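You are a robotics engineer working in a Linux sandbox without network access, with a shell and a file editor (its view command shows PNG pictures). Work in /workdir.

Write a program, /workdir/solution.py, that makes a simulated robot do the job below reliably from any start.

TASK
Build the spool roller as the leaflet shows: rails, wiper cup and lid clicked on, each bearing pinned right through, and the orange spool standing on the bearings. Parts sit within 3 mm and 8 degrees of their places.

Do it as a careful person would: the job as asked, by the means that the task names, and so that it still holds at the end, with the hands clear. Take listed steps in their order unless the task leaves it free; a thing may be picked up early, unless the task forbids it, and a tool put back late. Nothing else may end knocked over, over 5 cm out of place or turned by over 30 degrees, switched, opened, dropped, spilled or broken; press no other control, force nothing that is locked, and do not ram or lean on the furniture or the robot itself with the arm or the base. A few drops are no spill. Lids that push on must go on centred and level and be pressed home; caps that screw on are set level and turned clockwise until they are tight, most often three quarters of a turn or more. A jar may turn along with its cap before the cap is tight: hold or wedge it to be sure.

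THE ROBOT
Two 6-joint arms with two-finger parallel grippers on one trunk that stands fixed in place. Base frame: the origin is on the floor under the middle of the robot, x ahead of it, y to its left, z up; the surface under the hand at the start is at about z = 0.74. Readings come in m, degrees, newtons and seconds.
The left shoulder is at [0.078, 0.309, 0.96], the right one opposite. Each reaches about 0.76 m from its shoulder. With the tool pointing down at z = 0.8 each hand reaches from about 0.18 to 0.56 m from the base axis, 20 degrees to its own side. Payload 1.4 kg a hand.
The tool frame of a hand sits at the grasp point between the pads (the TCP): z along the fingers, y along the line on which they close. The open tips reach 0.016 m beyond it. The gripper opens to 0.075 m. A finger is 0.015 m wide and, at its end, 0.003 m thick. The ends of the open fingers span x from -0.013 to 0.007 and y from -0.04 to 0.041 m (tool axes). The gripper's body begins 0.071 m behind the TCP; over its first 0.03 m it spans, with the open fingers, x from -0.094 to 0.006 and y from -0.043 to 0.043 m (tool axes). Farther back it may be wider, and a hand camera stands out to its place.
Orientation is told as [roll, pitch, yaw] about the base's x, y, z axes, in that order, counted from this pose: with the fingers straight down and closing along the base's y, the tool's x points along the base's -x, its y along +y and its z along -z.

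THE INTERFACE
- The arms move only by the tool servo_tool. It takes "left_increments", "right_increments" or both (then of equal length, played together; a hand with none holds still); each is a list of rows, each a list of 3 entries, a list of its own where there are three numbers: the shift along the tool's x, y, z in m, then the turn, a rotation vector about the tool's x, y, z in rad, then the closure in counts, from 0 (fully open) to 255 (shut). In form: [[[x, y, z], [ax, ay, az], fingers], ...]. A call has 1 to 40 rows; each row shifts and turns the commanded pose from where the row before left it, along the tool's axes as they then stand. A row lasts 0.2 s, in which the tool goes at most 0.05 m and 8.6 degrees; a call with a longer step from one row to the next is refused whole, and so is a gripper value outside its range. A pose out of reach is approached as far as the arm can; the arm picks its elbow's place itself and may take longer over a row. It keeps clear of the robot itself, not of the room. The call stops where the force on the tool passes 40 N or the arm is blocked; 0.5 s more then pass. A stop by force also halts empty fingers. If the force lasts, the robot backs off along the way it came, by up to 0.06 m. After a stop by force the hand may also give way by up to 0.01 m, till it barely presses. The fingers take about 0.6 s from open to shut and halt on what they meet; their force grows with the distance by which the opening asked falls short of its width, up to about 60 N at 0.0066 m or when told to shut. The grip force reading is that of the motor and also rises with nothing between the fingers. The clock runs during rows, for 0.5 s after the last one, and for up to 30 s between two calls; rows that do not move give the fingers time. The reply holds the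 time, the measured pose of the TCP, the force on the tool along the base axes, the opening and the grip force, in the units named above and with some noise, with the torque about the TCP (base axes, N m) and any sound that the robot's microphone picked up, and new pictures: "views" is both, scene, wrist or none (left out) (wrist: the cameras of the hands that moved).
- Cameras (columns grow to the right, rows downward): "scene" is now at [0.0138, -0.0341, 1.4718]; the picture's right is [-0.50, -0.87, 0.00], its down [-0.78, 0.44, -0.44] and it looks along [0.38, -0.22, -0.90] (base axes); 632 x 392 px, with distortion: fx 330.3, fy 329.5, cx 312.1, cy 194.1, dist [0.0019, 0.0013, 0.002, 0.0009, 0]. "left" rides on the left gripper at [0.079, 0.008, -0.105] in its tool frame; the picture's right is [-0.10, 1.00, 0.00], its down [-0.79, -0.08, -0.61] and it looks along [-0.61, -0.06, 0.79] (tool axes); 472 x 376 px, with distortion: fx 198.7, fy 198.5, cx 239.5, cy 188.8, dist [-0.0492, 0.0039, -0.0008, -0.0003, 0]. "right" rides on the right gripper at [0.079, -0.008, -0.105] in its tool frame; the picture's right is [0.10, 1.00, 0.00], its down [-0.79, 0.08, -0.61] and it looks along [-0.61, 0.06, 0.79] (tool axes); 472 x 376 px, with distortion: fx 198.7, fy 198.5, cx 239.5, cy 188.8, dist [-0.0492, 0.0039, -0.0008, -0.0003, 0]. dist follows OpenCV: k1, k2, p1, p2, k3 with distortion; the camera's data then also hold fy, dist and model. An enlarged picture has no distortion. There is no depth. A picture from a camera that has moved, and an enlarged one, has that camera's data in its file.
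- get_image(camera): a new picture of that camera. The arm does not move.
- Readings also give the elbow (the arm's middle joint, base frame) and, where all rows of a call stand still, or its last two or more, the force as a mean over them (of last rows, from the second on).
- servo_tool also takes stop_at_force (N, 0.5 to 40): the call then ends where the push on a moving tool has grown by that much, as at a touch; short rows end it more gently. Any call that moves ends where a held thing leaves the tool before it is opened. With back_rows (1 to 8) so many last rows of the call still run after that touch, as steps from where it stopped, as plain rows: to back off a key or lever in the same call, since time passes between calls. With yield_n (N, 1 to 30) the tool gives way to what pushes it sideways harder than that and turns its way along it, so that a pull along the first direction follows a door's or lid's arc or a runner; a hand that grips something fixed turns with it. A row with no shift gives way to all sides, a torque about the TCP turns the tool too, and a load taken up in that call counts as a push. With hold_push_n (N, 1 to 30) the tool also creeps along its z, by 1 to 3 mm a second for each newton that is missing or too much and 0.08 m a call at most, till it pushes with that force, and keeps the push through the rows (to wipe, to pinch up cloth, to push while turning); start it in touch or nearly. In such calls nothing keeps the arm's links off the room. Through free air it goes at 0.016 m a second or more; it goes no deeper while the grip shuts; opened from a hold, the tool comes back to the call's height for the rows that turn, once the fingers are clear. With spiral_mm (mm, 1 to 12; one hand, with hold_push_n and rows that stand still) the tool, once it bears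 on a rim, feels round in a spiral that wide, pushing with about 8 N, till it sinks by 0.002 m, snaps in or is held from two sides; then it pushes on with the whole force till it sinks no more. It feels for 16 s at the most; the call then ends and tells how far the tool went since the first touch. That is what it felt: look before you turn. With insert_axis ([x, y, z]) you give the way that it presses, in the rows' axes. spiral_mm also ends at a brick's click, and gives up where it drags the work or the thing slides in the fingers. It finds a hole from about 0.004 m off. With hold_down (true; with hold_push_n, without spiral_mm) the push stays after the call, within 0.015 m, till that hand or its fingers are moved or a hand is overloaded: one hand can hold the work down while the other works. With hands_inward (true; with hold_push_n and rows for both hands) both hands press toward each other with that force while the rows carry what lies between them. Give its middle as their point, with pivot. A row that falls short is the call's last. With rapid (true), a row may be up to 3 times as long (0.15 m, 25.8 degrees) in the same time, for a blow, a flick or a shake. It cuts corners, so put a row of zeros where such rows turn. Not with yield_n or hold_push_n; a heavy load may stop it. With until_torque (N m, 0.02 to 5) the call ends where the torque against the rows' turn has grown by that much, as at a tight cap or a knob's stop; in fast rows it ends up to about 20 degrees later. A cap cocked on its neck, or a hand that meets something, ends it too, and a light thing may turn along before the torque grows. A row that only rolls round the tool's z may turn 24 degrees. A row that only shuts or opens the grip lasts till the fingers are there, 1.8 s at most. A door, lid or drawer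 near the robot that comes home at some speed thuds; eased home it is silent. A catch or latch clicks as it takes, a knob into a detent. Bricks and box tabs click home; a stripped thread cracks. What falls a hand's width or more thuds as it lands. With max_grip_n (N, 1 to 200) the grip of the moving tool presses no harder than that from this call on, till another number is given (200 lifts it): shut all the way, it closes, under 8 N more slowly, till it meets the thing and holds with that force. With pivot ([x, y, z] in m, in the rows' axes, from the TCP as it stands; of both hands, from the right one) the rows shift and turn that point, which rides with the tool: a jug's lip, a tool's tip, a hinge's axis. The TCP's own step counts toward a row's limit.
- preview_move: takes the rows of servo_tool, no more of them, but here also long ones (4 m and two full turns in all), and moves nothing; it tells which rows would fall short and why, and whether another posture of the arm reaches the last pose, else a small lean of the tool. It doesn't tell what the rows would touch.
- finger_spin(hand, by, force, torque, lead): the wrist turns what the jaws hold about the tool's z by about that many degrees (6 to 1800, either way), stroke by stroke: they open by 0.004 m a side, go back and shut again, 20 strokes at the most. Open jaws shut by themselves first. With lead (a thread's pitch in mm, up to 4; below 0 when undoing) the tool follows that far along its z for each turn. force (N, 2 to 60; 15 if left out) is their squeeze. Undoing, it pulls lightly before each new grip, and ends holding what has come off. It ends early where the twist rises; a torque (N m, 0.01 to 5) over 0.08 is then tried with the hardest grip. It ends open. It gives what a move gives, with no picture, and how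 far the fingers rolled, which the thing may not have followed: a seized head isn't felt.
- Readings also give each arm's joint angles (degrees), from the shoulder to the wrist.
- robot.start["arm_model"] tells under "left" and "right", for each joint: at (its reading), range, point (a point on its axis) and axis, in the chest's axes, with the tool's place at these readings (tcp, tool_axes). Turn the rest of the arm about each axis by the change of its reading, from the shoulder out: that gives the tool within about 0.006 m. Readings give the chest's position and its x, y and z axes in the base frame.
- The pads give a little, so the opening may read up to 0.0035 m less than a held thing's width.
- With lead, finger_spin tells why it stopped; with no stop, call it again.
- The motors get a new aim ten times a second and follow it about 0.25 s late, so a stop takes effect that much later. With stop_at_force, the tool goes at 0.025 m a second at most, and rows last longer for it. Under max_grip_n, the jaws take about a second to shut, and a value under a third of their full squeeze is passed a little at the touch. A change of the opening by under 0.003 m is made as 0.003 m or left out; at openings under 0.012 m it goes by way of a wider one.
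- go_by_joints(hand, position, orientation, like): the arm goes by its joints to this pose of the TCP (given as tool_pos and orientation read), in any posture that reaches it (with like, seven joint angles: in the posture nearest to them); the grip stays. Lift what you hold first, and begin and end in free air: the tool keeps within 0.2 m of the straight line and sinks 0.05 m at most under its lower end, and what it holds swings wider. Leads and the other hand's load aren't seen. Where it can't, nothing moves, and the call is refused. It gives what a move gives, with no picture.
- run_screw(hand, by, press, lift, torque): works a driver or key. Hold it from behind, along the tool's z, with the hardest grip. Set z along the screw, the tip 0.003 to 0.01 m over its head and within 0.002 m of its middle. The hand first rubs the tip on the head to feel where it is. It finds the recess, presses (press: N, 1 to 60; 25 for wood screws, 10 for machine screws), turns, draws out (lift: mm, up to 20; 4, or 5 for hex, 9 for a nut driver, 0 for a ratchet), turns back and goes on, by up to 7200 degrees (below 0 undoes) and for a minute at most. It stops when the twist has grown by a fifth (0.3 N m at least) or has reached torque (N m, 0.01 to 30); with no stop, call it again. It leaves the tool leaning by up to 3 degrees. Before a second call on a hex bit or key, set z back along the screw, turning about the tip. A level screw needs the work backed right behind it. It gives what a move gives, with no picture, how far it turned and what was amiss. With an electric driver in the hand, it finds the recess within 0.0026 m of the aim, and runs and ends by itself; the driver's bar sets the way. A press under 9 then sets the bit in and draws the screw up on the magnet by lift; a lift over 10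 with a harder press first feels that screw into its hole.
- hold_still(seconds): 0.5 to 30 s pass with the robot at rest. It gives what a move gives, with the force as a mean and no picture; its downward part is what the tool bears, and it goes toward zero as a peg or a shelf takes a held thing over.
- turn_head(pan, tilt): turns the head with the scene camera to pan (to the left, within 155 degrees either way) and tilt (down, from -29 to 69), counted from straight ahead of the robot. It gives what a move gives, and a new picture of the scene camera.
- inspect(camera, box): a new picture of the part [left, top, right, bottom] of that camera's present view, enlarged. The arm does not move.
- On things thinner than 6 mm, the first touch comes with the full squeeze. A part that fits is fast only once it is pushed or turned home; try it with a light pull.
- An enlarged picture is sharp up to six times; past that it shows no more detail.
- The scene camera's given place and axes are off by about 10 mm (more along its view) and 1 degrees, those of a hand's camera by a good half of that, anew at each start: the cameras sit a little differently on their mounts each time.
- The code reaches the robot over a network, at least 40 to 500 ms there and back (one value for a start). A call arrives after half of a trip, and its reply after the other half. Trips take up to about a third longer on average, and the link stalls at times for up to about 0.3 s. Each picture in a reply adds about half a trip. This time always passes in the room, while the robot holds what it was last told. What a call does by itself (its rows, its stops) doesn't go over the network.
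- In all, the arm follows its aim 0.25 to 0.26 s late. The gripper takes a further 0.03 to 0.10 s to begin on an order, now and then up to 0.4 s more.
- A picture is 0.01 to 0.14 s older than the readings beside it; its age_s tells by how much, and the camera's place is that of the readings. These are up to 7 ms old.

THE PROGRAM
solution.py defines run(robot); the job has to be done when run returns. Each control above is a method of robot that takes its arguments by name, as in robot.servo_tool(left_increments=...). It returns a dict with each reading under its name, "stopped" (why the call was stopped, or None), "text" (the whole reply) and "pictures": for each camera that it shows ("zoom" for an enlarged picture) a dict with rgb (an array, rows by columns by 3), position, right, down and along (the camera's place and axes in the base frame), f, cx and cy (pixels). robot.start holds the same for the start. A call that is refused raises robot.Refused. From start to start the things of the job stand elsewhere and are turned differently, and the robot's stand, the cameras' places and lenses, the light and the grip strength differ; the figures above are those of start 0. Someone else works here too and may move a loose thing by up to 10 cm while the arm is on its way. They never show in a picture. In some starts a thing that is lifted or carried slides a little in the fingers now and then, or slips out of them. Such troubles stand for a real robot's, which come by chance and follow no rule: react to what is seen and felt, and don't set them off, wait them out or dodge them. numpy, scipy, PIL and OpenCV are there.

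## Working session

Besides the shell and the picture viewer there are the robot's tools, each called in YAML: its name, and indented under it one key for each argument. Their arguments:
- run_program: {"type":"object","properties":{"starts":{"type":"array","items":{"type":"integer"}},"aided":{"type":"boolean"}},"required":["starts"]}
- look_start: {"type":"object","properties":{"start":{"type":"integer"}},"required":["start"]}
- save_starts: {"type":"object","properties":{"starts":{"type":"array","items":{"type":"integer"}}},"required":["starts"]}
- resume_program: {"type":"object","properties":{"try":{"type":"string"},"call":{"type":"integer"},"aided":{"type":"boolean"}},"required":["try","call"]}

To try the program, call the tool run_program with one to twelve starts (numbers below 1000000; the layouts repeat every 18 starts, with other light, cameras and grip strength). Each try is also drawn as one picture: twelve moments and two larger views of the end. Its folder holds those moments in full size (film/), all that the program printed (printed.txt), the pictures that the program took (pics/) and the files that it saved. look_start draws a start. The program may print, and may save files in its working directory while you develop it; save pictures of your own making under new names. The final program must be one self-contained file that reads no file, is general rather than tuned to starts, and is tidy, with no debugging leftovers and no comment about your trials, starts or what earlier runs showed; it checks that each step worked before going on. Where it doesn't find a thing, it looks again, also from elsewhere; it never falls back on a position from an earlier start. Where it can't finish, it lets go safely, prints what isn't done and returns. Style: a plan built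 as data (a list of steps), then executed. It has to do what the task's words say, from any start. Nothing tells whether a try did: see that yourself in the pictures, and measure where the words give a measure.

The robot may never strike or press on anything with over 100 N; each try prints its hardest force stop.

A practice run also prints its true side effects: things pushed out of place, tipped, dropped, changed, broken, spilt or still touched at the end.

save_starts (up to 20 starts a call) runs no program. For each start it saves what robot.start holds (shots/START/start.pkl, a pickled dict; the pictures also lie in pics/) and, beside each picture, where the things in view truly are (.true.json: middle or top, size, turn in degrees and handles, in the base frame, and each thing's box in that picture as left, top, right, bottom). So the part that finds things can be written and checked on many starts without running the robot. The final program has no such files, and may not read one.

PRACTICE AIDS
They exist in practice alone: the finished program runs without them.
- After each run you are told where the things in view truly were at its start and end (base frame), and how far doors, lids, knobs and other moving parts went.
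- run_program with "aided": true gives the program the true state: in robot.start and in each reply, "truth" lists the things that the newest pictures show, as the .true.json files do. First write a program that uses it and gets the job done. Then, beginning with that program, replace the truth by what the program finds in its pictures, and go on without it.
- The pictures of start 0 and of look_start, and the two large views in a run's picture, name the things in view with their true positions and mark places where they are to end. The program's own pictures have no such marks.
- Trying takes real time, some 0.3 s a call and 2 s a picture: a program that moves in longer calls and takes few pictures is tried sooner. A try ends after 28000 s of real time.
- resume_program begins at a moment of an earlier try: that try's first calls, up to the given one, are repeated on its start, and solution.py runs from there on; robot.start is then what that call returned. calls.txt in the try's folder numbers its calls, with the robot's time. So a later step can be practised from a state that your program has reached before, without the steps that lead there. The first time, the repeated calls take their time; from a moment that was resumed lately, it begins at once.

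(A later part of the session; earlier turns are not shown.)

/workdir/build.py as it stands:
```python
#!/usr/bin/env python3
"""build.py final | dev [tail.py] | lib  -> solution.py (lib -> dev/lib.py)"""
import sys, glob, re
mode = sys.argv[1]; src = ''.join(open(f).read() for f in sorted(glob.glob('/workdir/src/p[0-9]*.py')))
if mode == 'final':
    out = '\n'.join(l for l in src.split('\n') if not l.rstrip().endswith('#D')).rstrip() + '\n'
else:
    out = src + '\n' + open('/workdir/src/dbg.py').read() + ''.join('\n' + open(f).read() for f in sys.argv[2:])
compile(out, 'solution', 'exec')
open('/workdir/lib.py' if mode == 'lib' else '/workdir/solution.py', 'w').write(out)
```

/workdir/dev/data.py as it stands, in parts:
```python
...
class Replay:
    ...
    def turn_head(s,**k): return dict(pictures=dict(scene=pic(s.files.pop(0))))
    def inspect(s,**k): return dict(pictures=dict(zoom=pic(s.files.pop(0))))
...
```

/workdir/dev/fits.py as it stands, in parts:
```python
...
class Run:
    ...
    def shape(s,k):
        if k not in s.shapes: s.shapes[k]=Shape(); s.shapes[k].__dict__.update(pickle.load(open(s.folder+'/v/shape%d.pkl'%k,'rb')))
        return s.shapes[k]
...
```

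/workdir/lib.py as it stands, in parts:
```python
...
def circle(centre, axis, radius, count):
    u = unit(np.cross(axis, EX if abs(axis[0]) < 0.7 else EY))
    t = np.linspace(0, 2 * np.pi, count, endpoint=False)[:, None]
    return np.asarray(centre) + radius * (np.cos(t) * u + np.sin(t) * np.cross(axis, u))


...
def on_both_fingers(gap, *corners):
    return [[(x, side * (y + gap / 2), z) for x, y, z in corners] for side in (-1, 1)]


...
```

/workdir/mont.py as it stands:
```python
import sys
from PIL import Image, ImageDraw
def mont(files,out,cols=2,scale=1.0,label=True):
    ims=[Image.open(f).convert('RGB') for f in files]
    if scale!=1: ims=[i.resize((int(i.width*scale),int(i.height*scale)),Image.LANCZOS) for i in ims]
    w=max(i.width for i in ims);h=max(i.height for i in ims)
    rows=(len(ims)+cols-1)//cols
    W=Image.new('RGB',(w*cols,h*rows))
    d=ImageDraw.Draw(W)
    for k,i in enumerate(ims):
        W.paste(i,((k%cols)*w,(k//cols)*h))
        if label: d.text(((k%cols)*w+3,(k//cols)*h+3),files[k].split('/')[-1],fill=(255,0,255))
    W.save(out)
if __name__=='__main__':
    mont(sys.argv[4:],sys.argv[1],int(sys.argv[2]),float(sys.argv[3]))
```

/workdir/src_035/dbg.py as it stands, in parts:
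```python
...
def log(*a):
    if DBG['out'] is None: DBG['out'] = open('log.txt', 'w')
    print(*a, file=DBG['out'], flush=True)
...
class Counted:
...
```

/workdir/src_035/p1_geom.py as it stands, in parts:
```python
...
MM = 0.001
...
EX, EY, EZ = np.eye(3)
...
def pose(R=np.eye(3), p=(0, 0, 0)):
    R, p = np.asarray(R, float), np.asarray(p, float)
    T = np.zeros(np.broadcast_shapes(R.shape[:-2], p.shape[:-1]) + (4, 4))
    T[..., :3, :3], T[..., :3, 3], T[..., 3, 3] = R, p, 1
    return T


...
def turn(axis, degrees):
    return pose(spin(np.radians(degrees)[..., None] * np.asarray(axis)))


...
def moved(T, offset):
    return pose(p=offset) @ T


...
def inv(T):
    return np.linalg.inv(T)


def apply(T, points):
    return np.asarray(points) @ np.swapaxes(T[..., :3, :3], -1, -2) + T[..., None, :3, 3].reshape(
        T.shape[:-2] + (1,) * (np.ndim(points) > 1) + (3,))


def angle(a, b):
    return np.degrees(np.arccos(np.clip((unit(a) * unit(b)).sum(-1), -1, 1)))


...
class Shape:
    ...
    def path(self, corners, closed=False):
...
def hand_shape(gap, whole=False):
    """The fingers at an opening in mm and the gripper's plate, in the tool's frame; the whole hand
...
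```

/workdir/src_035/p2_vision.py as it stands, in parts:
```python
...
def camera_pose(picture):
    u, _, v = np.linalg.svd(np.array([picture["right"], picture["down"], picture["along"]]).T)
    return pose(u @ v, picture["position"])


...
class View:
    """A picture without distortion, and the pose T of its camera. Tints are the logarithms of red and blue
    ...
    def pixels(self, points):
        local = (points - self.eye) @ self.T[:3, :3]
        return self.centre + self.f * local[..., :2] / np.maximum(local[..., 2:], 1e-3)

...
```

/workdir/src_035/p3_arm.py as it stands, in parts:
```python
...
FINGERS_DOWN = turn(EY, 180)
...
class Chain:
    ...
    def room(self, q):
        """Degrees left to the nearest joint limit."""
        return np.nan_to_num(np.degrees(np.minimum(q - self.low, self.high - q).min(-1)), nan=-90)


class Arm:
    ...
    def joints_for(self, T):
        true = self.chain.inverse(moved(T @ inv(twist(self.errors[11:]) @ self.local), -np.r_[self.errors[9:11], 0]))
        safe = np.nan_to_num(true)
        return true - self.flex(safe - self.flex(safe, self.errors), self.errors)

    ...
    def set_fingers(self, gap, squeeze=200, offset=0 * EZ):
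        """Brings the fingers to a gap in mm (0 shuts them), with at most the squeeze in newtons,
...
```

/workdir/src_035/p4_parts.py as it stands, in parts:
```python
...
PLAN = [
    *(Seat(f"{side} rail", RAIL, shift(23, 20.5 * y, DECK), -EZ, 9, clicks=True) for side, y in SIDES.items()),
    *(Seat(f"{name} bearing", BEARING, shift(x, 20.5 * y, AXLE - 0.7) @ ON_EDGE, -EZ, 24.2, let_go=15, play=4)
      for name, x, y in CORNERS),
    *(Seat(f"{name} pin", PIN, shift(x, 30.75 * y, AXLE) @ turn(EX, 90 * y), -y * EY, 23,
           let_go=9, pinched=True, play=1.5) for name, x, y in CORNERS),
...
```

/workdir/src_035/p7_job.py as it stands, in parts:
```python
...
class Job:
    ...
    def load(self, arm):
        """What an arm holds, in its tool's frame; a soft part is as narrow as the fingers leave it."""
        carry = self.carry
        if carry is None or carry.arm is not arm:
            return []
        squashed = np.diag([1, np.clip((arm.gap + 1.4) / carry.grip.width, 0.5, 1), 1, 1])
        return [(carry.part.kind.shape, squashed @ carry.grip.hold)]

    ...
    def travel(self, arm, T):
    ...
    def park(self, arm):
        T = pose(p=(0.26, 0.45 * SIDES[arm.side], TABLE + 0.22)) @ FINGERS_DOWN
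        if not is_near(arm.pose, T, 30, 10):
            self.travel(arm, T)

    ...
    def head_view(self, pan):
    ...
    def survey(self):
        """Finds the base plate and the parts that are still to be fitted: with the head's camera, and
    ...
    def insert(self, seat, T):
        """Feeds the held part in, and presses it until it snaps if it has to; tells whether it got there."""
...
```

View /tmp/m.png

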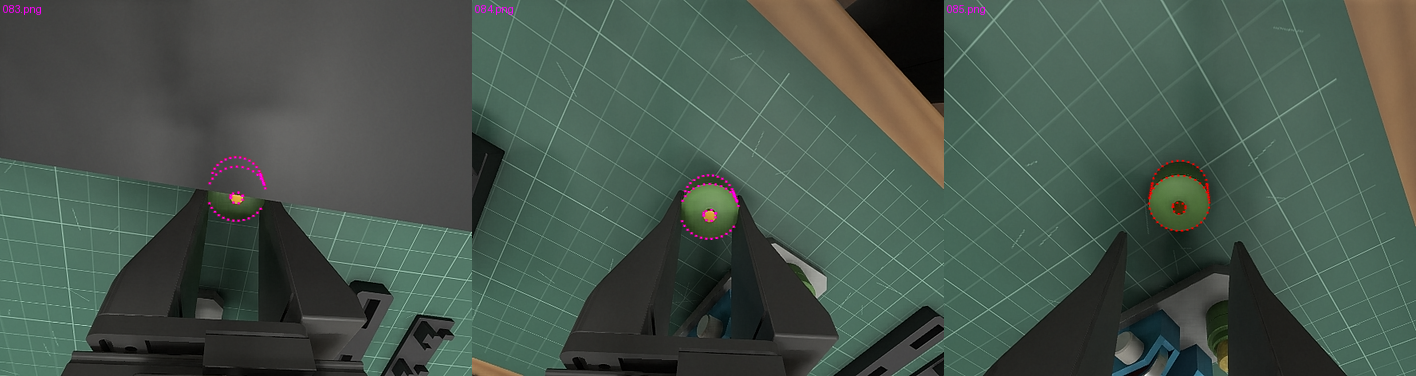

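```bash
cd /workdir && python3 build.py lib && cat > /tmp/a.py <<'E'
import sys; sys.path.insert(0,'/workdir/dev')
from t_plan import *
d=pickle.load(open('/workdir/runs/035_start299/v/084.pkl','rb'))
T=moved(d['tool'],-0.030*EZ); print(T, angle(T[:3,2],-EZ))
base=pose(p=(.382,-.0605,.74))
for gap in (29,36,41):
  skin=hand_shape(gap,True).skin; P=apply(T,skin)
  for s in PLAN[:-2]:
    B=base@s.pose; loc=apply(inv(B),P)
    ds=np.min([(loc@pl[:,:3].T+pl[:,3]).max(1) for pl in s.kind.shape.solids],0)
    if ds.min()<0.02: print(gap,s.name,'%.1f'%(ds.min()*1000),skin[ds.argmin()]*1000,P[ds.argmin()])
E
python3 /tmp/a.py; python3 mont.py /tmp/m.png 2 1.5 runs/035_start299/film/10_863s.png runs/035_start299/v/084.png
```

```text
[[-0.84 -0.5  -0.22  0.28]
 [-0.48  0.87 -0.13 -0.15]
 [ 0.26  0.   -0.97  0.76]
 [ 0.    0.    0.    1.  ]] 14.908532349510796
29 left rail 12.6 [-94.   43.5 -65. ] [ 0.35 -0.06  0.8 ]
29 right rail 11.7 [-94.   14.5 -65. ] [ 0.36 -0.09  0.8 ]
29 near left bearing 17.5 [-94.  44. -68.] [ 0.35 -0.06  0.8 ]
29 near right bearing 6.0 [-94.   14.5 -65. ] [ 0.36 -0.09  0.8 ]
29 near right pin 12.3 [-94.   14.5 -65. ] [ 0.36 -0.09  0.8 ]
29 felt plug 15.8 [-70.46  43.5  -65.  ] [ 0.33 -0.07  0.81]
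36 left rail 14.0 [-94.  47. -65.] [ 0.35 -0.06  0.8 ]
36 right rail 11.7 [-94.  18. -65.] [ 0.36 -0.08  0.8 ]
36 near left bearing 15.3 [-94.  47. -65.] [ 0.35 -0.06  0.8 ]
36 near right bearing 6.2 [-94.  18. -65.] [ 0.36 -0.08  0.8 ]
36 near right pin 12.5 [-94.  18. -65.] [ 0.36 -0.08  0.8 ]
36 felt plug 13.8 [-78.31  47.   -65.  ] [ 0.33 -0.07  0.8 ]
41 left rail 14.6 [-94.  44. -68.] [ 0.35 -0.06  0.8 ]
41 right rail 11.7 [-94.   20.5 -65. ] [ 0.36 -0.08  0.8 ]
41 near left bearing 13.2 [-94.   49.5 -65. ] [ 0.34 -0.06  0.8 ]
41 near right bearing 6.4 [-94.   20.5 -65. ] [ 0.36 -0.08  0.8 ]
41 near right pin 12.7 [-94.   20.5 -65. ] [ 0.36 -0.08  0.8 ]
41 wiper cup 19.6 [-57.    30.83 -46.67] [ 0.32 -0.09  0.79]
41 felt plug 13.8 [-78.31  49.5  -65.  ] [ 0.33 -0.07  0.8 ]
```

View /tmp/m.png

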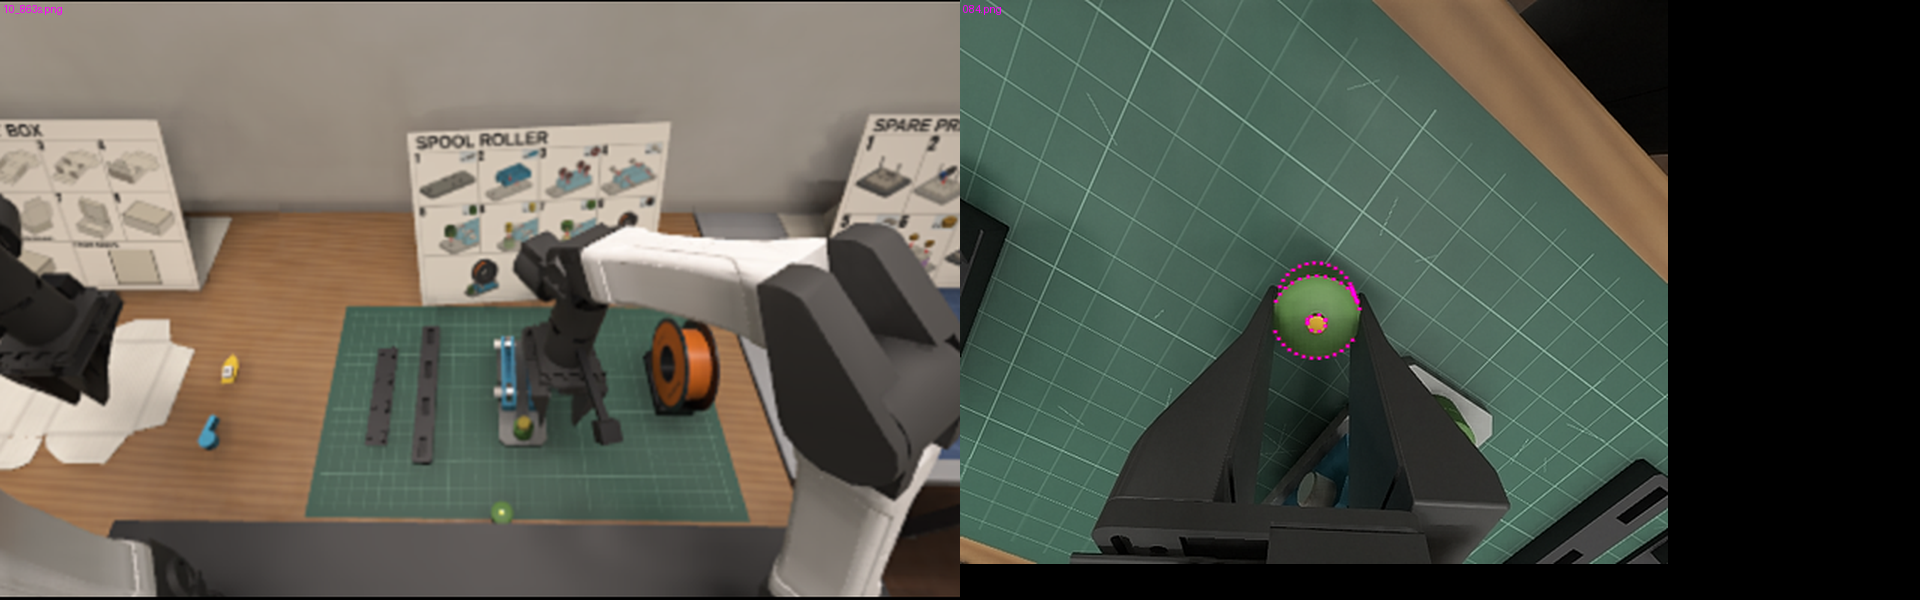

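```bash
cd /workdir && for s in 292 293 305; do echo "#### $s"; grep -n -B22 -A8 "held up" runs/035_start$s/log.txt | grep -vE "mat |learn|colour|fit match" | cut -c1-150; done
```

```text
#### 292
336-   settle [-0.7   1.75 -0.32]
337-   settle [-0.14  1.59  0.17]
338-   settle [ 0.74  0.81 -0.55]
339-   settle [ 1.24  0.73 -0.38]
340-  gripped gap 20.1 tilt 30
341-  view 19 right right rail t 230.6 call 109
346-  lifted rail [0.7 0.  0.2]
347-   way rise (20, 20) spare 1.5 35
348-  view 20 right right rail t 239.6 call 111
356-   settle [1.2  2.   0.16]
357-   settle [-0.87  0.18 -5.54]
358:   held up [ 3.91 -1.14 11.63]
359-  view 21 right right rail t 243.4 call 115
365-   feed left 7.0 [-0.78  0.02 -0.  ] strain 9.1 stalls 0 rot [-0.1   0.11 -0.17]
366-   feed left 7.0 [-0.67 -0.31 -0.  ] strain 6.9 stalls 1 rot [-0.2   0.06 -0.13]
#### 293
854-   settle [-0.29  1.19  0.61]
855-   settle [-0.89  1.37  0.27]
856-   settle [-0.59  1.07 -0.23]
857-   settle [ 1.2  -0.25 -0.71]
858-  gripped gap 29.3 tilt 15
859-  view 74 left wiper cup t 809.6 call 448
864-  lifted cup [ 0.5   0.   -0.33]
865-   way rise (20, 20) spare 1.5 27
866-  view 75 left wiper cup t 816.6 call 450
873-   settle [ 1.97 -0.53  3.07]
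874-   settle [ 0.69 -0.64  2.99]
875-  set down cup [ 1.32 -1.19  6.78]
876:   held up [ -6.2    1.76 -17.53]
877-   route [np.int32(0), np.int32(1), 21] 6
878-  plan left cost 0.1 [286.69  75.62 754.  ] stop None
879-   way rise (0, 0) spare 2.2 10
880-  view 76 left wiper cup t 829.8 call 459
#### 305
402-   way rise (20, 20) spare 10.0 15
403-  view 35 left near right bearing t 271.3 call 184
408-  pick look bearing match 0.86 [ 0.13 -0.47  0.  ]
409-   settle [-1.23  0.48 -1.36]
410-   settle [ 1.14  0.06 -0.86]
411-   settle [ 0.95 -0.12  0.39]
412-   settle [ 1.45 -0.15  0.68]
413-   settle [ 0.97 -0.27 -1.31]
414-   settle [ 1.   -0.06 -1.01]
415-  gripped gap 8.6 tilt 20
416-  view 36 left near right bearing t 280.8 call 194
417-  lifted bearing [0. 0. 0.]
418-   way rise (40, 40) spare 1.5 21
419-  view 37 left near right bearing t 286.1 call 196
423-   settle [-1.62 -2.58  6.01]
424:   held up [  4.65   6.07 -14.06]
425-   settle [-1.55 -2.54  5.61]
426-  view 38 left near right bearing t 288.5 call 199
428-   feed left 33.2 [-1.12 -1.6   0.  ] strain 14.1 stalls 0 rot [-0.68 -0.11 -1.03]
429-   feed left 37.6 [-2.47  2.35  0.  ] strain 2.6 stalls 0 rot [0.31 0.15 0.01]
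430-   feed left 37.2 [-0.04  0.27  0.  ] strain 2.8 stalls 0 rot [0.22 0.05 0.04]
431-   feed left 36.4 [ 0.64 -0.29 -0.  ] strain 1.7 stalls 0 rot [0.22 0.05 0.09]
432-   feed left 34.0 [ 0.4  -0.69 -0.  ] strain 2.0 stalls 0 rot [-0.14 -0.17  0.01]
```

```bash
cd /workdir && cat > /tmp/a.py <<'E'
import sys; sys.path.insert(0,'/workdir/dev')
from t_plan import *
def show(f,dz,base,seats,gaps):
  d=pickle.load(open(f,'rb'))
  T=moved(d['tool'],dz*MM*EZ); print(f,T[:3,3], 'tilt',angle(T[:3,2],-EZ),'x',T[:3,0],'y',T[:3,1])
  base=pose(p=base)
  for gap in gaps:
    skin=hand_shape(gap,True).skin; P=apply(T,skin)
    for s in seats:
      B=base@s.pose; loc=apply(inv(B),P)
      ds=np.min([(loc@pl[:,:3].T+pl[:,3]).max(1) for pl in s.kind.shape.solids],0)
      if ds.min()<0.02:
        Q=apply(inv(T)@B,s.kind.shape.skin); k=np.linalg.norm(Q-skin[ds.argmin()],axis=1).argmin()
        print(gap,s.name,'%.1f'%(ds.min()*1000),skin[ds.argmin()]*1000,'part pt in tool',Q[k]*1000)
show('/workdir/runs/035_start299/v/084.pkl',-30+5.4-2,(.382,-.0605,.74),PLAN[:-2],(29,))
show('/workdir/runs/035_start293/v/075.pkl',-30+6.8-2,(.382,-.0105,.74),PLAN[:-4],(29,))
show('/workdir/runs/035_start305/v/038.pkl',0,(.482,-.0105,.74),PLAN[:5],(9,))
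E
python3 /tmp/a.py; python3 mont.py /tmp/m.png 3 1.3 runs/035_start293/v/075.png runs/035_start305/v/037.png runs/035_start305/v/038.png
```

```text
/workdir/runs/035_start299/v/084.pkl [ 0.28 -0.15  0.76] tilt 14.908532349510796 x [-0.84 -0.48  0.26] y [-0.5   0.87  0.  ]
29 left rail 15.1 [-94.   43.5 -65. ] part pt in tool [-109.61   50.97  -53.47]
29 right rail 15.1 [-94.   14.5 -65. ] part pt in tool [-97.26  12.64 -50.24]
29 near left bearing 17.5 [-94.  44. -68.] part pt in tool [-112.68   55.2   -58.2 ]
29 near right bearing 9.4 [-94.   14.5 -65. ] part pt in tool [-98.57  15.97 -56.59]
29 near right pin 15.6 [-94.   14.5 -65. ] part pt in tool [-97.4   10.98 -49.76]
29 felt plug 17.2 [-78.31  43.5  -65.  ] part pt in tool [-72.61  55.68 -45.68]
/workdir/runs/035_start293/v/075.pkl [0.29 0.07 0.77] tilt 14.93767893228777 x [-0.48  0.84  0.26] y [0.87 0.49 0.  ]
29 left rail 13.8 [-67.22  24.72 -52.78] part pt in tool [-72.38  32.55 -41.54]
29 right rail 17.0 [-94.   14.5 -65. ] part pt in tool [-106.83   12.36  -50.82]
29 near left bearing 12.0 [-61.83  23.83 -46.67] part pt in tool [-76.08  28.33 -44.  ]
29 near right bearing 14.4 [-94.   14.5 -65. ] part pt in tool [-111.4    10.85  -55.97]
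29 near left pin 18.5 [-61.83  23.83 -46.67] part pt in tool [-74.7   35.45 -39.21]
/workdir/runs/035_start305/v/038.pkl [ 0.46 -0.03  0.83] tilt 19.971380091335142 x [-0.94  0.01 -0.34] y [ 0.01  1.   -0.01]
```

View /tmp/m.png

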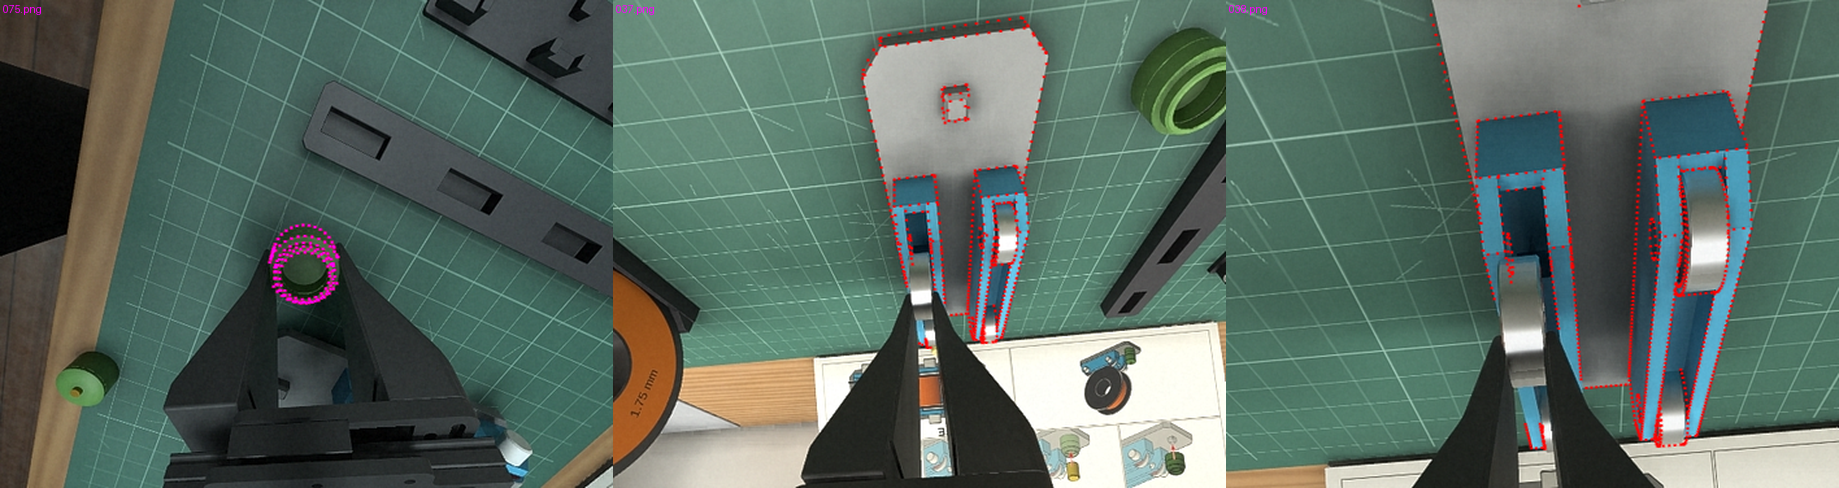

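```bash
cd /workdir && grep -hE "^==|gripped gap" runs/03[45]_*/log.txt | awk '/^==/{n=$(NF-4)} /gripped/{print n, $5}' | sort | uniq -c | awk '$3>=25' | tr '\n' ';'; echo; grep -E "set down" runs/03[245]_*/log.txt | sed 's/runs\///; s/\/log.txt//' | awk '{gsub(/[\[\]]/," "); if ($NF>2.5) print}'; ls runs/ | sed 's/_start.*//' | uniq | tr '\n' ' '; ls dev; cat dev/x1.py | head -40
```

```text
      2 bearing 25;      8 bearing 30;      4 bearing 35;      3 bearing 40;      4 bearing 45;      1 plug 30;      1 plug 35;      3 plug 40;      5 rail 25;      3 rail 26;      2 rail 29;      7 rail 30;      1 rail 36;      2 rail 40;      4 rail 45;
034_start275:  set down cup   1.59 -0.91  6.54 
035_start293:  set down cup   1.32 -1.19  6.78 
035_start299:  set down lid  2.3  1.86 5.39 
002 003 004 005 006 007 008 009 010 011 012 013 014 015 016 017 018 019 020 021 022 023 024 025 026 027 028 029 030 031 032 034 035 data.py
data1.py
dims.py
dist.py
eng.py
ex.py
feeds.py
feeds2.py
fits.py
found_0.pkl
found_1.pkl
found_10.pkl
found_11.pkl
found_2.pkl
found_3.pkl
found_4.pkl
found_5.pkl
found_6.pkl
found_7.pkl
found_8.pkl
found_9.pkl
ft.py
lg.sh
lint.py
log.txt
meas.py
mos.py
nfeeds.py
pinches.py
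plot.py
r.py
r_body.py
r_pin.py
seg.py
slides.py
t_cast.py
t_diag.py
t_diag2.py
t_find.py
t_misc.py
t_pinch.py
t_plan.py
t_top.py
vis.py
x1.py
def rack_shapes(base):
    b=Shape().box((-113,113),(-15,15),(0,12)); p=Shape().box((-90,90),(-15,15),(0,5))
    return [(b,base@shift(-1,150,0)),(p,base@shift(-7,220,0))]
class Job:
    def __init__(s,robot):
        s.robot=robot; s.arms={h:Arm(robot,h) for h in SIDES}; s.parts=[]; s.fixed=[]
    def bodies(s,*but): return [p.body for p in s.parts if p not in but]+s.fixed
    def travel(s,arm,T,part=None,hold=None):
        arm.get_in_step()
        arm.follow(way_through_air(arm,T,[(part.kind.shape,hold)] if part else [],s.bodies(part)))
    def park(s,arm): s.travel(arm,pose(p=(0.26,0.45*SIDES[arm.side],0.96))@FINGERS_DOWN)
    def survey(s):
        for a in s.arms.values(): s.park(a)
        r=s.robot.turn_head(pan=0,tilt=55)
        for t in {(t['name'],tuple(t['centre'])):t for t in r['truth']+s.robot.start['truth']}.values():
            c=np.array(t['centre']); n=t['name']; on=pose(p=(c[0],c[1],TABLE))
            if 'base' in n: s.base=Part(BASE,on,True); s.parts.append(s.base)
            if 'rail' in n: s.parts.append(Part(RAIL,on@turn(EZ,t['yaw']+90)))
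            if 'bearing' in n: s.parts.append(Part(BEARING,pose(p=c)@ON_EDGE))
            if 'pin' in n: s.parts.append(Part(PIN,pose(p=c)@shift(0,6.9,0)@ON_EDGE))
            if 'cup' in n: s.parts.append(Part(CUP,on))
            if 'lid' in n: s.parts.append(Part(LID,on))
            if 'plug' in n: s.parts.append(Part(PLUG,pose(p=c)))
            if 'spool' in n: s.parts.append(Part(SPOOL,pose(p=c)@ON_EDGE))
        s.fixed=rack_shapes(s.base.pose); s.origin=np.array([0.0,0.01])+BOLD0
        for a in s.arms.values():
            y=SIDES[a.side]; b=s.base.pose[:3,3]
            for k,(dx,dy,z,yaw,lean) in enumerate([(-0.05,0.12,0.17,-20,10),(-0.08,0.08,0.12,-70,0),(-0.02,0.06,0.10,10,25)]):
                s.travel(a,pose(p=b+(dx,y*dy,z))@turn(EZ,y*yaw)@turn(EY,-lean)@FINGERS_DOWN)
                if k==0: log('fingers',a.find_fingers(),untwist(inv(a.given_mount)@a.mount)/spread(1,1))
                v=a.look(apply(a.pose,0.12*EZ),1.3); a.take_bearings(v,s.origin)
                f=fit(v,[s.base.body],s.bodies(s.base)+[a.hand()],s.base.pose,spread((3,3,.2),(.05,.05,1)))
            s.park(a)
    def truth(s,name):
        return [(t['centre'],t['yaw'],t['tilt']) for t in (DBG['truth'] or []) if name in t['name']]
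    def plan(s,seat):
        best=(np.inf,)
        for part in s.parts:
            if part.kind is seat.kind and not part.fitted:
                for arm,g in product(s.arms.values(),part.kind.grips):
```

```bash
cd /workdir && grep -B3 -E "gripped gap .* tilt (4[0-9])" runs/03[45]_*/log.txt | sed 's/runs\///; s/\/log.txt//' | grep -v "^--" | grep -E "settle|gripped" | awk '{if ($0 ~ /gripped/) {print prev2 " |" prev " |" $0} ; prev2=prev; prev=$0; sub(/^[^ ]* */,"",prev)}' | cut -c1-170; sed -n 1,30p dev/r_pin.py | cut -c1-200; cat build.py
```

```text
settle [0.37 0.83 1.39] |settle [0.66 0.03 0.19] |034_start258:  gripped gap 8.4 tilt 40
settle [-1.63  0.19  0.33] |settle [-0.21  0.94 -0.06] |034_start269:  gripped gap 14.2 tilt 40
settle [1.09 0.48 1.22] |settle [ 0.24 -0.31 -0.66] |034_start270:  gripped gap 8.6 tilt 40
settle [-0.25 -0.89 -0.98] |settle [-0.14 -0.58 -0.38] |034_start272:  gripped gap 14.5 tilt 40
settle [-1.3  -0.72 -3.24] |settle [-1.41 -1.1  -3.51] |034_start274:  gripped gap 19.9 tilt 40
settle [0.5  0.07 0.2 ] |settle [-0.53  0.74 -0.32] |034_start280:  gripped gap 34.9 tilt 45
settle [ 0.15  0.67 -0.88] |settle [-0.05  0.51 -1.16] |034_start280:  gripped gap 19.8 tilt 45
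settle [-1.28 -0.66  0.48] |settle [ 0.13 -0.24 -0.72] |034_start280:  gripped gap 8.6 tilt 45
settle [-0.31  1.15  0.05] |settle [ 0.64 -0.17 -0.15] |035_start288:  gripped gap 8.4 tilt 45
settle [-1.07  0.52  0.62] |settle [-0.49 -0.27 -0.67] |035_start291:  gripped gap 8.6 tilt 45
settle [-0.69 -0.92  1.1 ] |settle [-0.51  0.12  0.58] |035_start291:  gripped gap 8.6 tilt 40
settle [1.18 0.69 0.42] |settle [ 0.72  0.4  -0.08] |035_start292:  gripped gap 20.1 tilt 40
settle [ 1.11  0.12 -0.59] |settle [ 1.21  0.02 -0.48] |035_start298:  gripped gap 34.8 tilt 45
settle [ 0.98 -0.13  0.91] |settle [ 0.32 -0.36 -0.36] |035_start298:  gripped gap 20.0 tilt 45
settle [-1.25 -0.8  -0.37] |settle [-0.04  0.21  0.39] |035_start298:  gripped gap 8.4 tilt 45
settle [-0.15  0.49  1.22] |settle [-0.34  0.39  0.69] |035_start305:  gripped gap 14.0 tilt 40
def thread(s,arm,T,d,point,start,stop,radius,limit=11,gain=0.6):
    lag=0; trace=[]; advance=9
    u=unit(np.cross(d,EZ))
    for k in range(24):
        e=(apply(arm.pose@inv(T),point)-point)/MM; a=-e@d; side=np.hypot(e@u,e[2]); trace.append('%.1f(%.1f,%.1f)'%(a,e@u,e[2]))
        if a<stop or lag>limit: break
        step=0.3 if a>23.5 and side>0.9 and k<8 else 2.5
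        here,ahead=arm.joints_for(np.array([moved(T,-d*a*MM),moved(T,-d*(a-step)*MM)]))
        aim=arm.aim+gain*(here-arm.q)+ahead-here
        if a<23 and advance<1.5:
            t=np.arange(1,9)[:,None]; ring=radius*MM*np.minimum(1,(9-t)/4)*(np.cos(t*np.pi/2.5+k)*u+np.sin(t*np.pi/2.5+k)*EZ)
            aims=[*arm.chain.inverse(moved(arm.chain.forward(aim),ring)),aim]
        else: aims=[aim]
        arm.play(aims)
        advance=a+(apply(arm.pose@inv(T),point)-point)@d/MM
        lag=max(0,lag+step-advance) if a<24 else 0
    log('TR r',radius,a<stop,'lag %.0f'%lag,' '.join(trace))
    return a<stop
def pinch(s,arm,seat,out):
    B=s.base.pose; d=B[:3,:3]@seat.way_in; S=B@seat.pose; shoulder=S[:3,3]; y=np.sign(seat.pose[1,3])
    def at(o,gap):
        c=shoulder-d*((12+o)-20.5)/2*MM+3.0*MM*EZ
        return pose(p=c)@turn(EX,-6*y)@turn(EY,-10)@FINGERS_DOWN@shift(z=-15.5)
    g=32.5+out+10; arm.set_fingers(g)
    s.travel(arm,moved(at(out,g),25*MM*EZ)); arm.settle(moved(at(out,g),12*MM*EZ),shoulder,1.5,2)
    v=arm.look(shoulder,2.0); built=[p.body for p in s.parts if p.fitted]
    f=fit(v,built,[arm.hand()],pose(p=shoulder),spread((1.5,1.5,.8),(.2,.2,.4))); arm.local=arm.local@inv(arm.pose)@inv(f.change)@arm.pose
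    arm.settle(at(out,g),shoulder,(2,2,1),3); s.report(arm,at(0,0),shoulder,'down')
    save_view(arm.look(shoulder,2.0))
    for o in list(np.arange(out,0,-4))+[0]:
#!/usr/bin/env python3
"""build.py final | dev [tail.py] | lib  -> solution.py (lib -> dev/lib.py)"""
import sys, glob, re
mode = sys.argv[1]; src = ''.join(open(f).read() for f in sorted(glob.glob('/workdir/src/p[0-9]*.py')))
if mode == 'final':
    out = '\n'.join(l for l in src.split('\n') if not l.rstrip().endswith('#D')).rstrip() + '\n'
else:
    out = src + '\n' + open('/workdir/src/dbg.py').read() + ''.join('\n' + open(f).read() for f in sys.argv[2:])
compile(out, 'solution', 'exec')
open('/workdir/lib.py' if mode == 'lib' else '/workdir/solution.py', 'w').write(out)
```

```bash
cd /workdir && cat > dev/r_hand.py <<'E'
def run(robot):
    robot = Counted(robot); job = Job(robot); job.survey()
    L, R = job.arms; L.set_fingers(30)
    k = 0
    for spin_z in (0, 90, -90, 45):
        T = pose(p=(0.33, 0.0, 0.93)) @ turn(EZ, -20) @ turn(EX, -60) @ FINGERS_DOWN @ turn(EZ, spin_z)
        if not L.chain.room(L.joints_for(T)) > 2: log('no', spin_z); continue
        job.travel(L, T)
        for pan in (0,):
            whole = robot.turn_head(pan=pan, tilt=55)['pictures']['scene']
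            view = job.head_view(pan)
            o = View(whole); o.T = view.T if view is not None else o.T
            c = o.pixels(apply(L.pose, np.array((-0.04, 0, -0.045)))); h = o.size / 4.2 / 2
            p = robot.inspect(camera='scene', box=[*(c - h).tolist(), *(c + h).tolist()])['pictures']['zoom']
            v = View(p); v.T = o.T @ inv(camera_pose(whole)) @ v.T
            pickle.dump(dict(picture=p, T=v.T, tool=L.pose, gap=L.gap), open('hand%d.pkl' % k, 'wb')); k += 1
    job.park(L)
E
python3 build.py dev dev/r_hand.py
```

```text
(no output)
```

run_program:
  starts: [9]
  aided: true

```text
start 9: the program ran to its end; ended at 146 s after 74 calls; force stops 0; side effects: none; picture: runs/036_start9/film.png
truly, at the start (base frame, m): ball bearing middle [0.335, 0.19, 0.758], turned 0.0 degrees; white axle pin middle [0.353, 0.26, 0.759], turned 0.0 degrees; ball bearing middle [0.399, 0.19, 0.758], turned 0.0 degrees; white axle pin middle [0.401, 0.26, 0.759], turned 180.0 degrees; ball bearing middle [0.463, 0.19, 0.758], turned 0.0 degrees; white axle pin middle [0.449, 0.26, 0.759], turned 180.0 degrees; ball bearing middle [0.527, 0.19, 0.758], turned 0.0 degrees; white axle pin middle [0.497, 0.26, 0.759], turned 0.0 degrees; yellow felt plug middle [0.451, 0.116, 0.753], turned 53.0 degrees; orange filament spool middle [0.445, -0.2, 0.816], turned -85.0 degrees; blue rail middle [0.424, -0.062, 0.758], turned -87.0 degrees; blue rail middle [0.424, -0.12, 0.758], turned -104.0 degrees; green wiper cup middle [0.269, 0.132, 0.754], turned 158.0 degrees; green wiper lid middle [0.256, -0.128, 0.752], turned 15.0 degrees; roller base middle [0.432, 0.04, 0.75], turned -90.0 degrees; blue whistle middle [0.357, 0.513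, 0.748], turned -10.0 degrees
truly, at the end (base frame, m): ball bearing middle [0.335, 0.19, 0.758], turned 0.0 degrees; white axle pin middle [0.353, 0.26, 0.759], turned 0.0 degrees; ball bearing middle [0.399, 0.19, 0.758], turned 0.0 degrees; white axle pin middle [0.401, 0.26, 0.759], turned 180.0 degrees; ball bearing middle [0.463, 0.19, 0.758], turned 0.0 degrees; white axle pin middle [0.449, 0.26, 0.759], turned 180.0 degrees; ball bearing middle [0.527, 0.19, 0.758], turned 0.0 degrees; white axle pin middle [0.497, 0.26, 0.759], turned 0.0 degrees; yellow felt plug middle [0.451, 0.116, 0.753], turned 53.0 degrees; orange filament spool middle [0.445, -0.2, 0.816], turned -85.0 degrees; blue rail middle [0.424, -0.062, 0.758], turned -87.0 degrees; blue rail middle [0.424, -0.12, 0.758], turned -104.0 degrees; green wiper cup middle [0.269, 0.132, 0.754], turned 158.0 degrees; green wiper lid middle [0.256, -0.128, 0.752], turned 15.0 degrees; blue whistle middle [0.357, 0.513, 0.748], turned -10.0 degrees; yellow boat middle [0.467, 0.52, 0.75], turned 8.0 degrees
```

```bash
cd /workdir && cat runs/036_start9/log.txt | grep -E "^no|TROUB"; cat > /tmp/b.py <<'E'
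import sys,glob; sys.path.insert(0,'/workdir')
from lib import *
ims=[]
for f in sorted(glob.glob('/workdir/runs/036_start9/hand*.pkl')):
    d=pickle.load(open(f,'rb')); v=View(d['picture']); v.T=d['T']; im=cv2.resize(np.clip(v.rgb[...,::-1]*1.0,0,255).astype(np.uint8),None,fx=1.5,fy=1.5)
    im=(255*(im/255.)**0.55).astype(np.uint8)
    for h in hand_shape(round(d['gap']),False).hulls:
        px=(v.pixels(apply(d['tool'],h))+.5)*1.5
        cv2.polylines(im,[cv2.convexHull(np.round(px).astype(np.int32))],True,(0,0,255),1)
    ims.append(im)
while len(ims)%2: ims.append(0*ims[0])
cv2.imwrite('/tmp/m.png',np.vstack([np.hstack(ims[i:i+2]) for i in range(0,len(ims),2)]))
E
python3 /tmp/b.py
```

```text
(no output)
```

View /tmp/m.png

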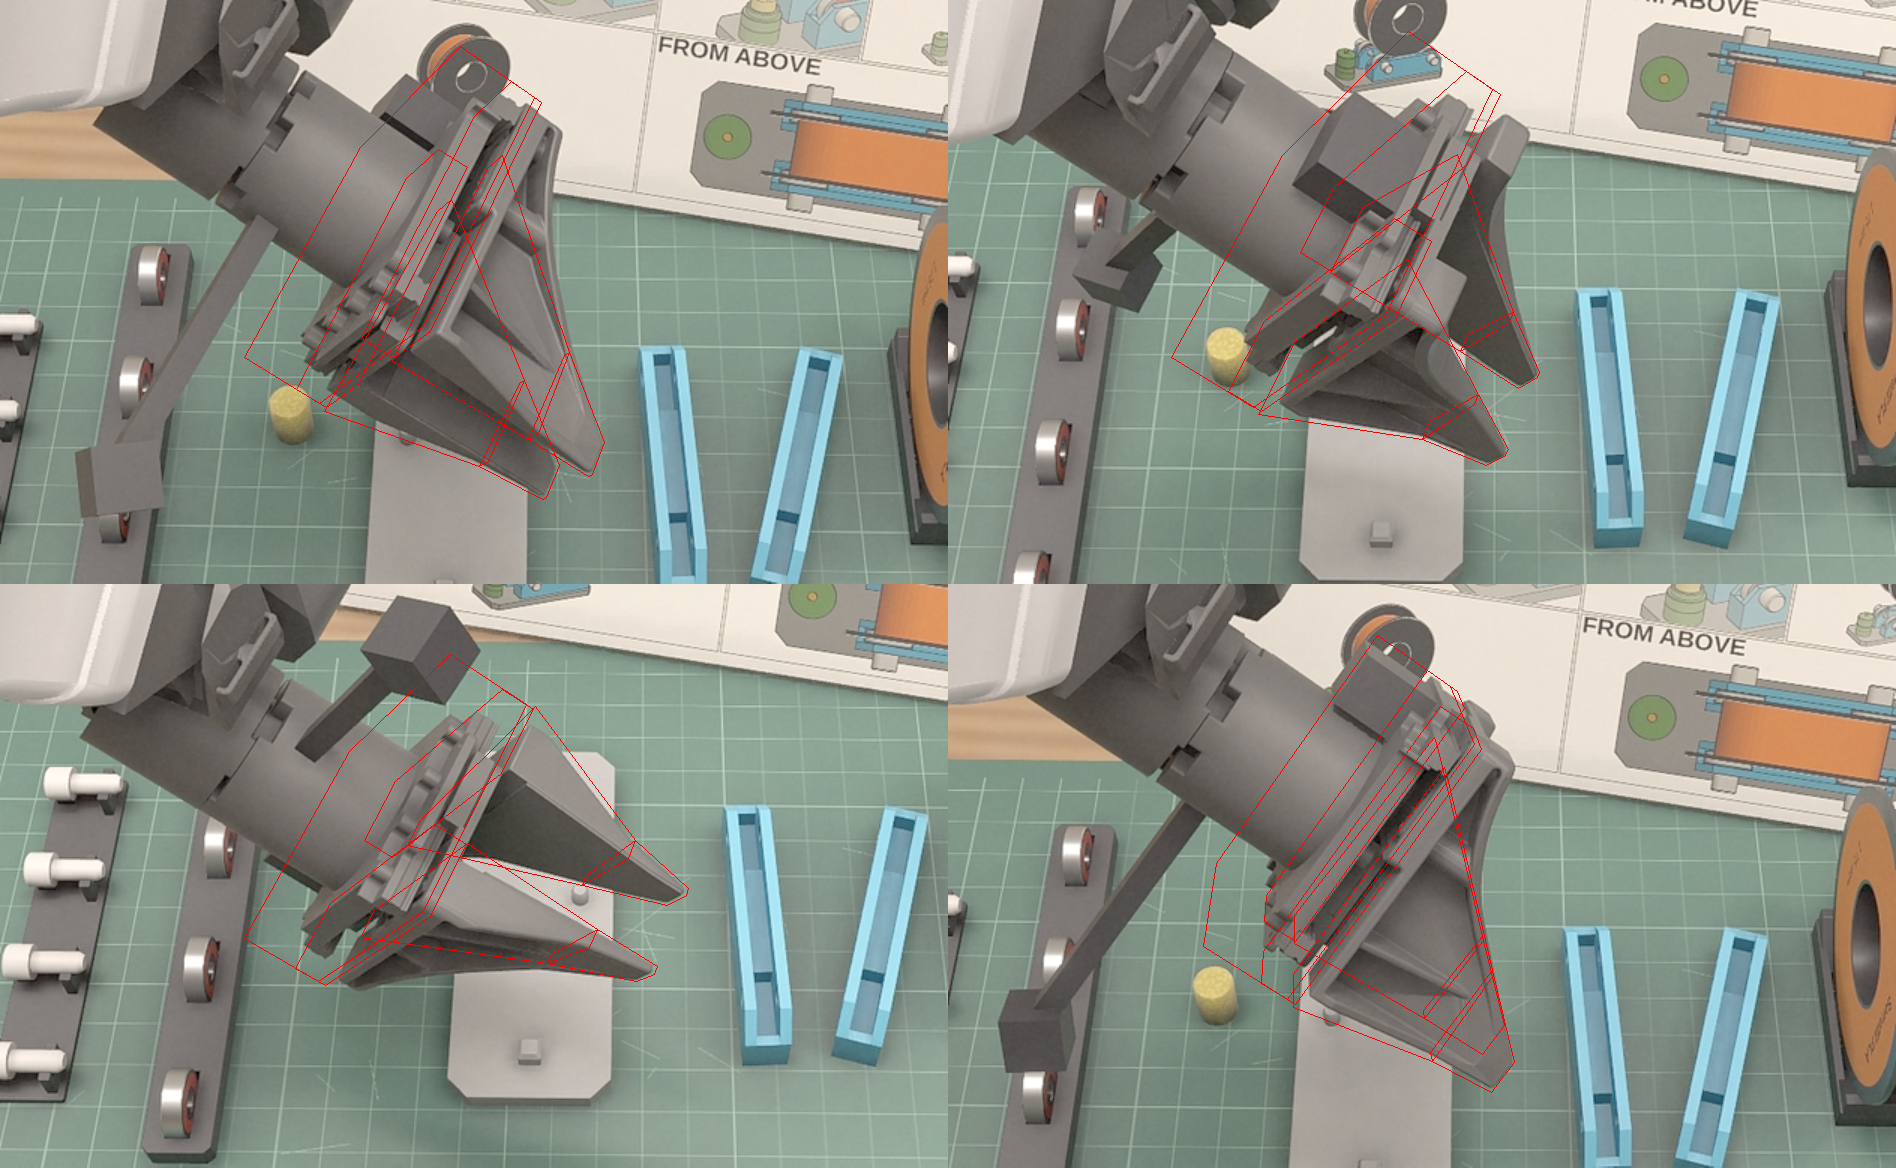

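```bash
cd /workdir && cat > /tmp/b.py <<'E'
import sys,glob; sys.path.insert(0,'/workdir')
from lib import *
D=[pickle.load(open(f,'rb')) for f in sorted(glob.glob('/workdir/runs/036_start9/hand*.pkl'))]
V=[]
for d in D:
    v=View(d['picture']); v.T=inv(d['tool'])@d['T']; V.append(v)
ims=[]
for d,v in zip(D,V):
    im=cv2.resize(v.rgb[...,::-1],None,fx=3,fy=3,interpolation=cv2.INTER_CUBIC); im=(255*(im/255.)**0.5).astype(np.uint8)
    gap=d['gap']
    knee = ((6.5, 0, -10), (6.5, 7.5, -10), (-29.5, 0, -10), (-29.5, 6, -10))
    for c in on_both_fingers(gap,*knee,(9,0,-58),(9,30,-58),(-76,0,-56),(-76,30,-56))+on_both_fingers(gap,*product((-88,9),(0,30),(-68,-56))):
        c=np.array(c)*MM; H=ConvexHull(c); px=(v.pixels(c)+.5)*3
        cv2.polylines(im,[cv2.convexHull(np.round(px).astype(np.int32))],True,(0,0,255),1)
        for p in px: cv2.circle(im,tuple(np.round(p).astype(int)),3,(255,0,0),-1)
    ims.append(im[100:1100,400:1350])
cv2.imwrite('/tmp/m.png',np.vstack([np.hstack(ims[i:i+2]) for i in range(0,len(ims),2)]))
E
python3 /tmp/b.py
```

```text
(no output)
```

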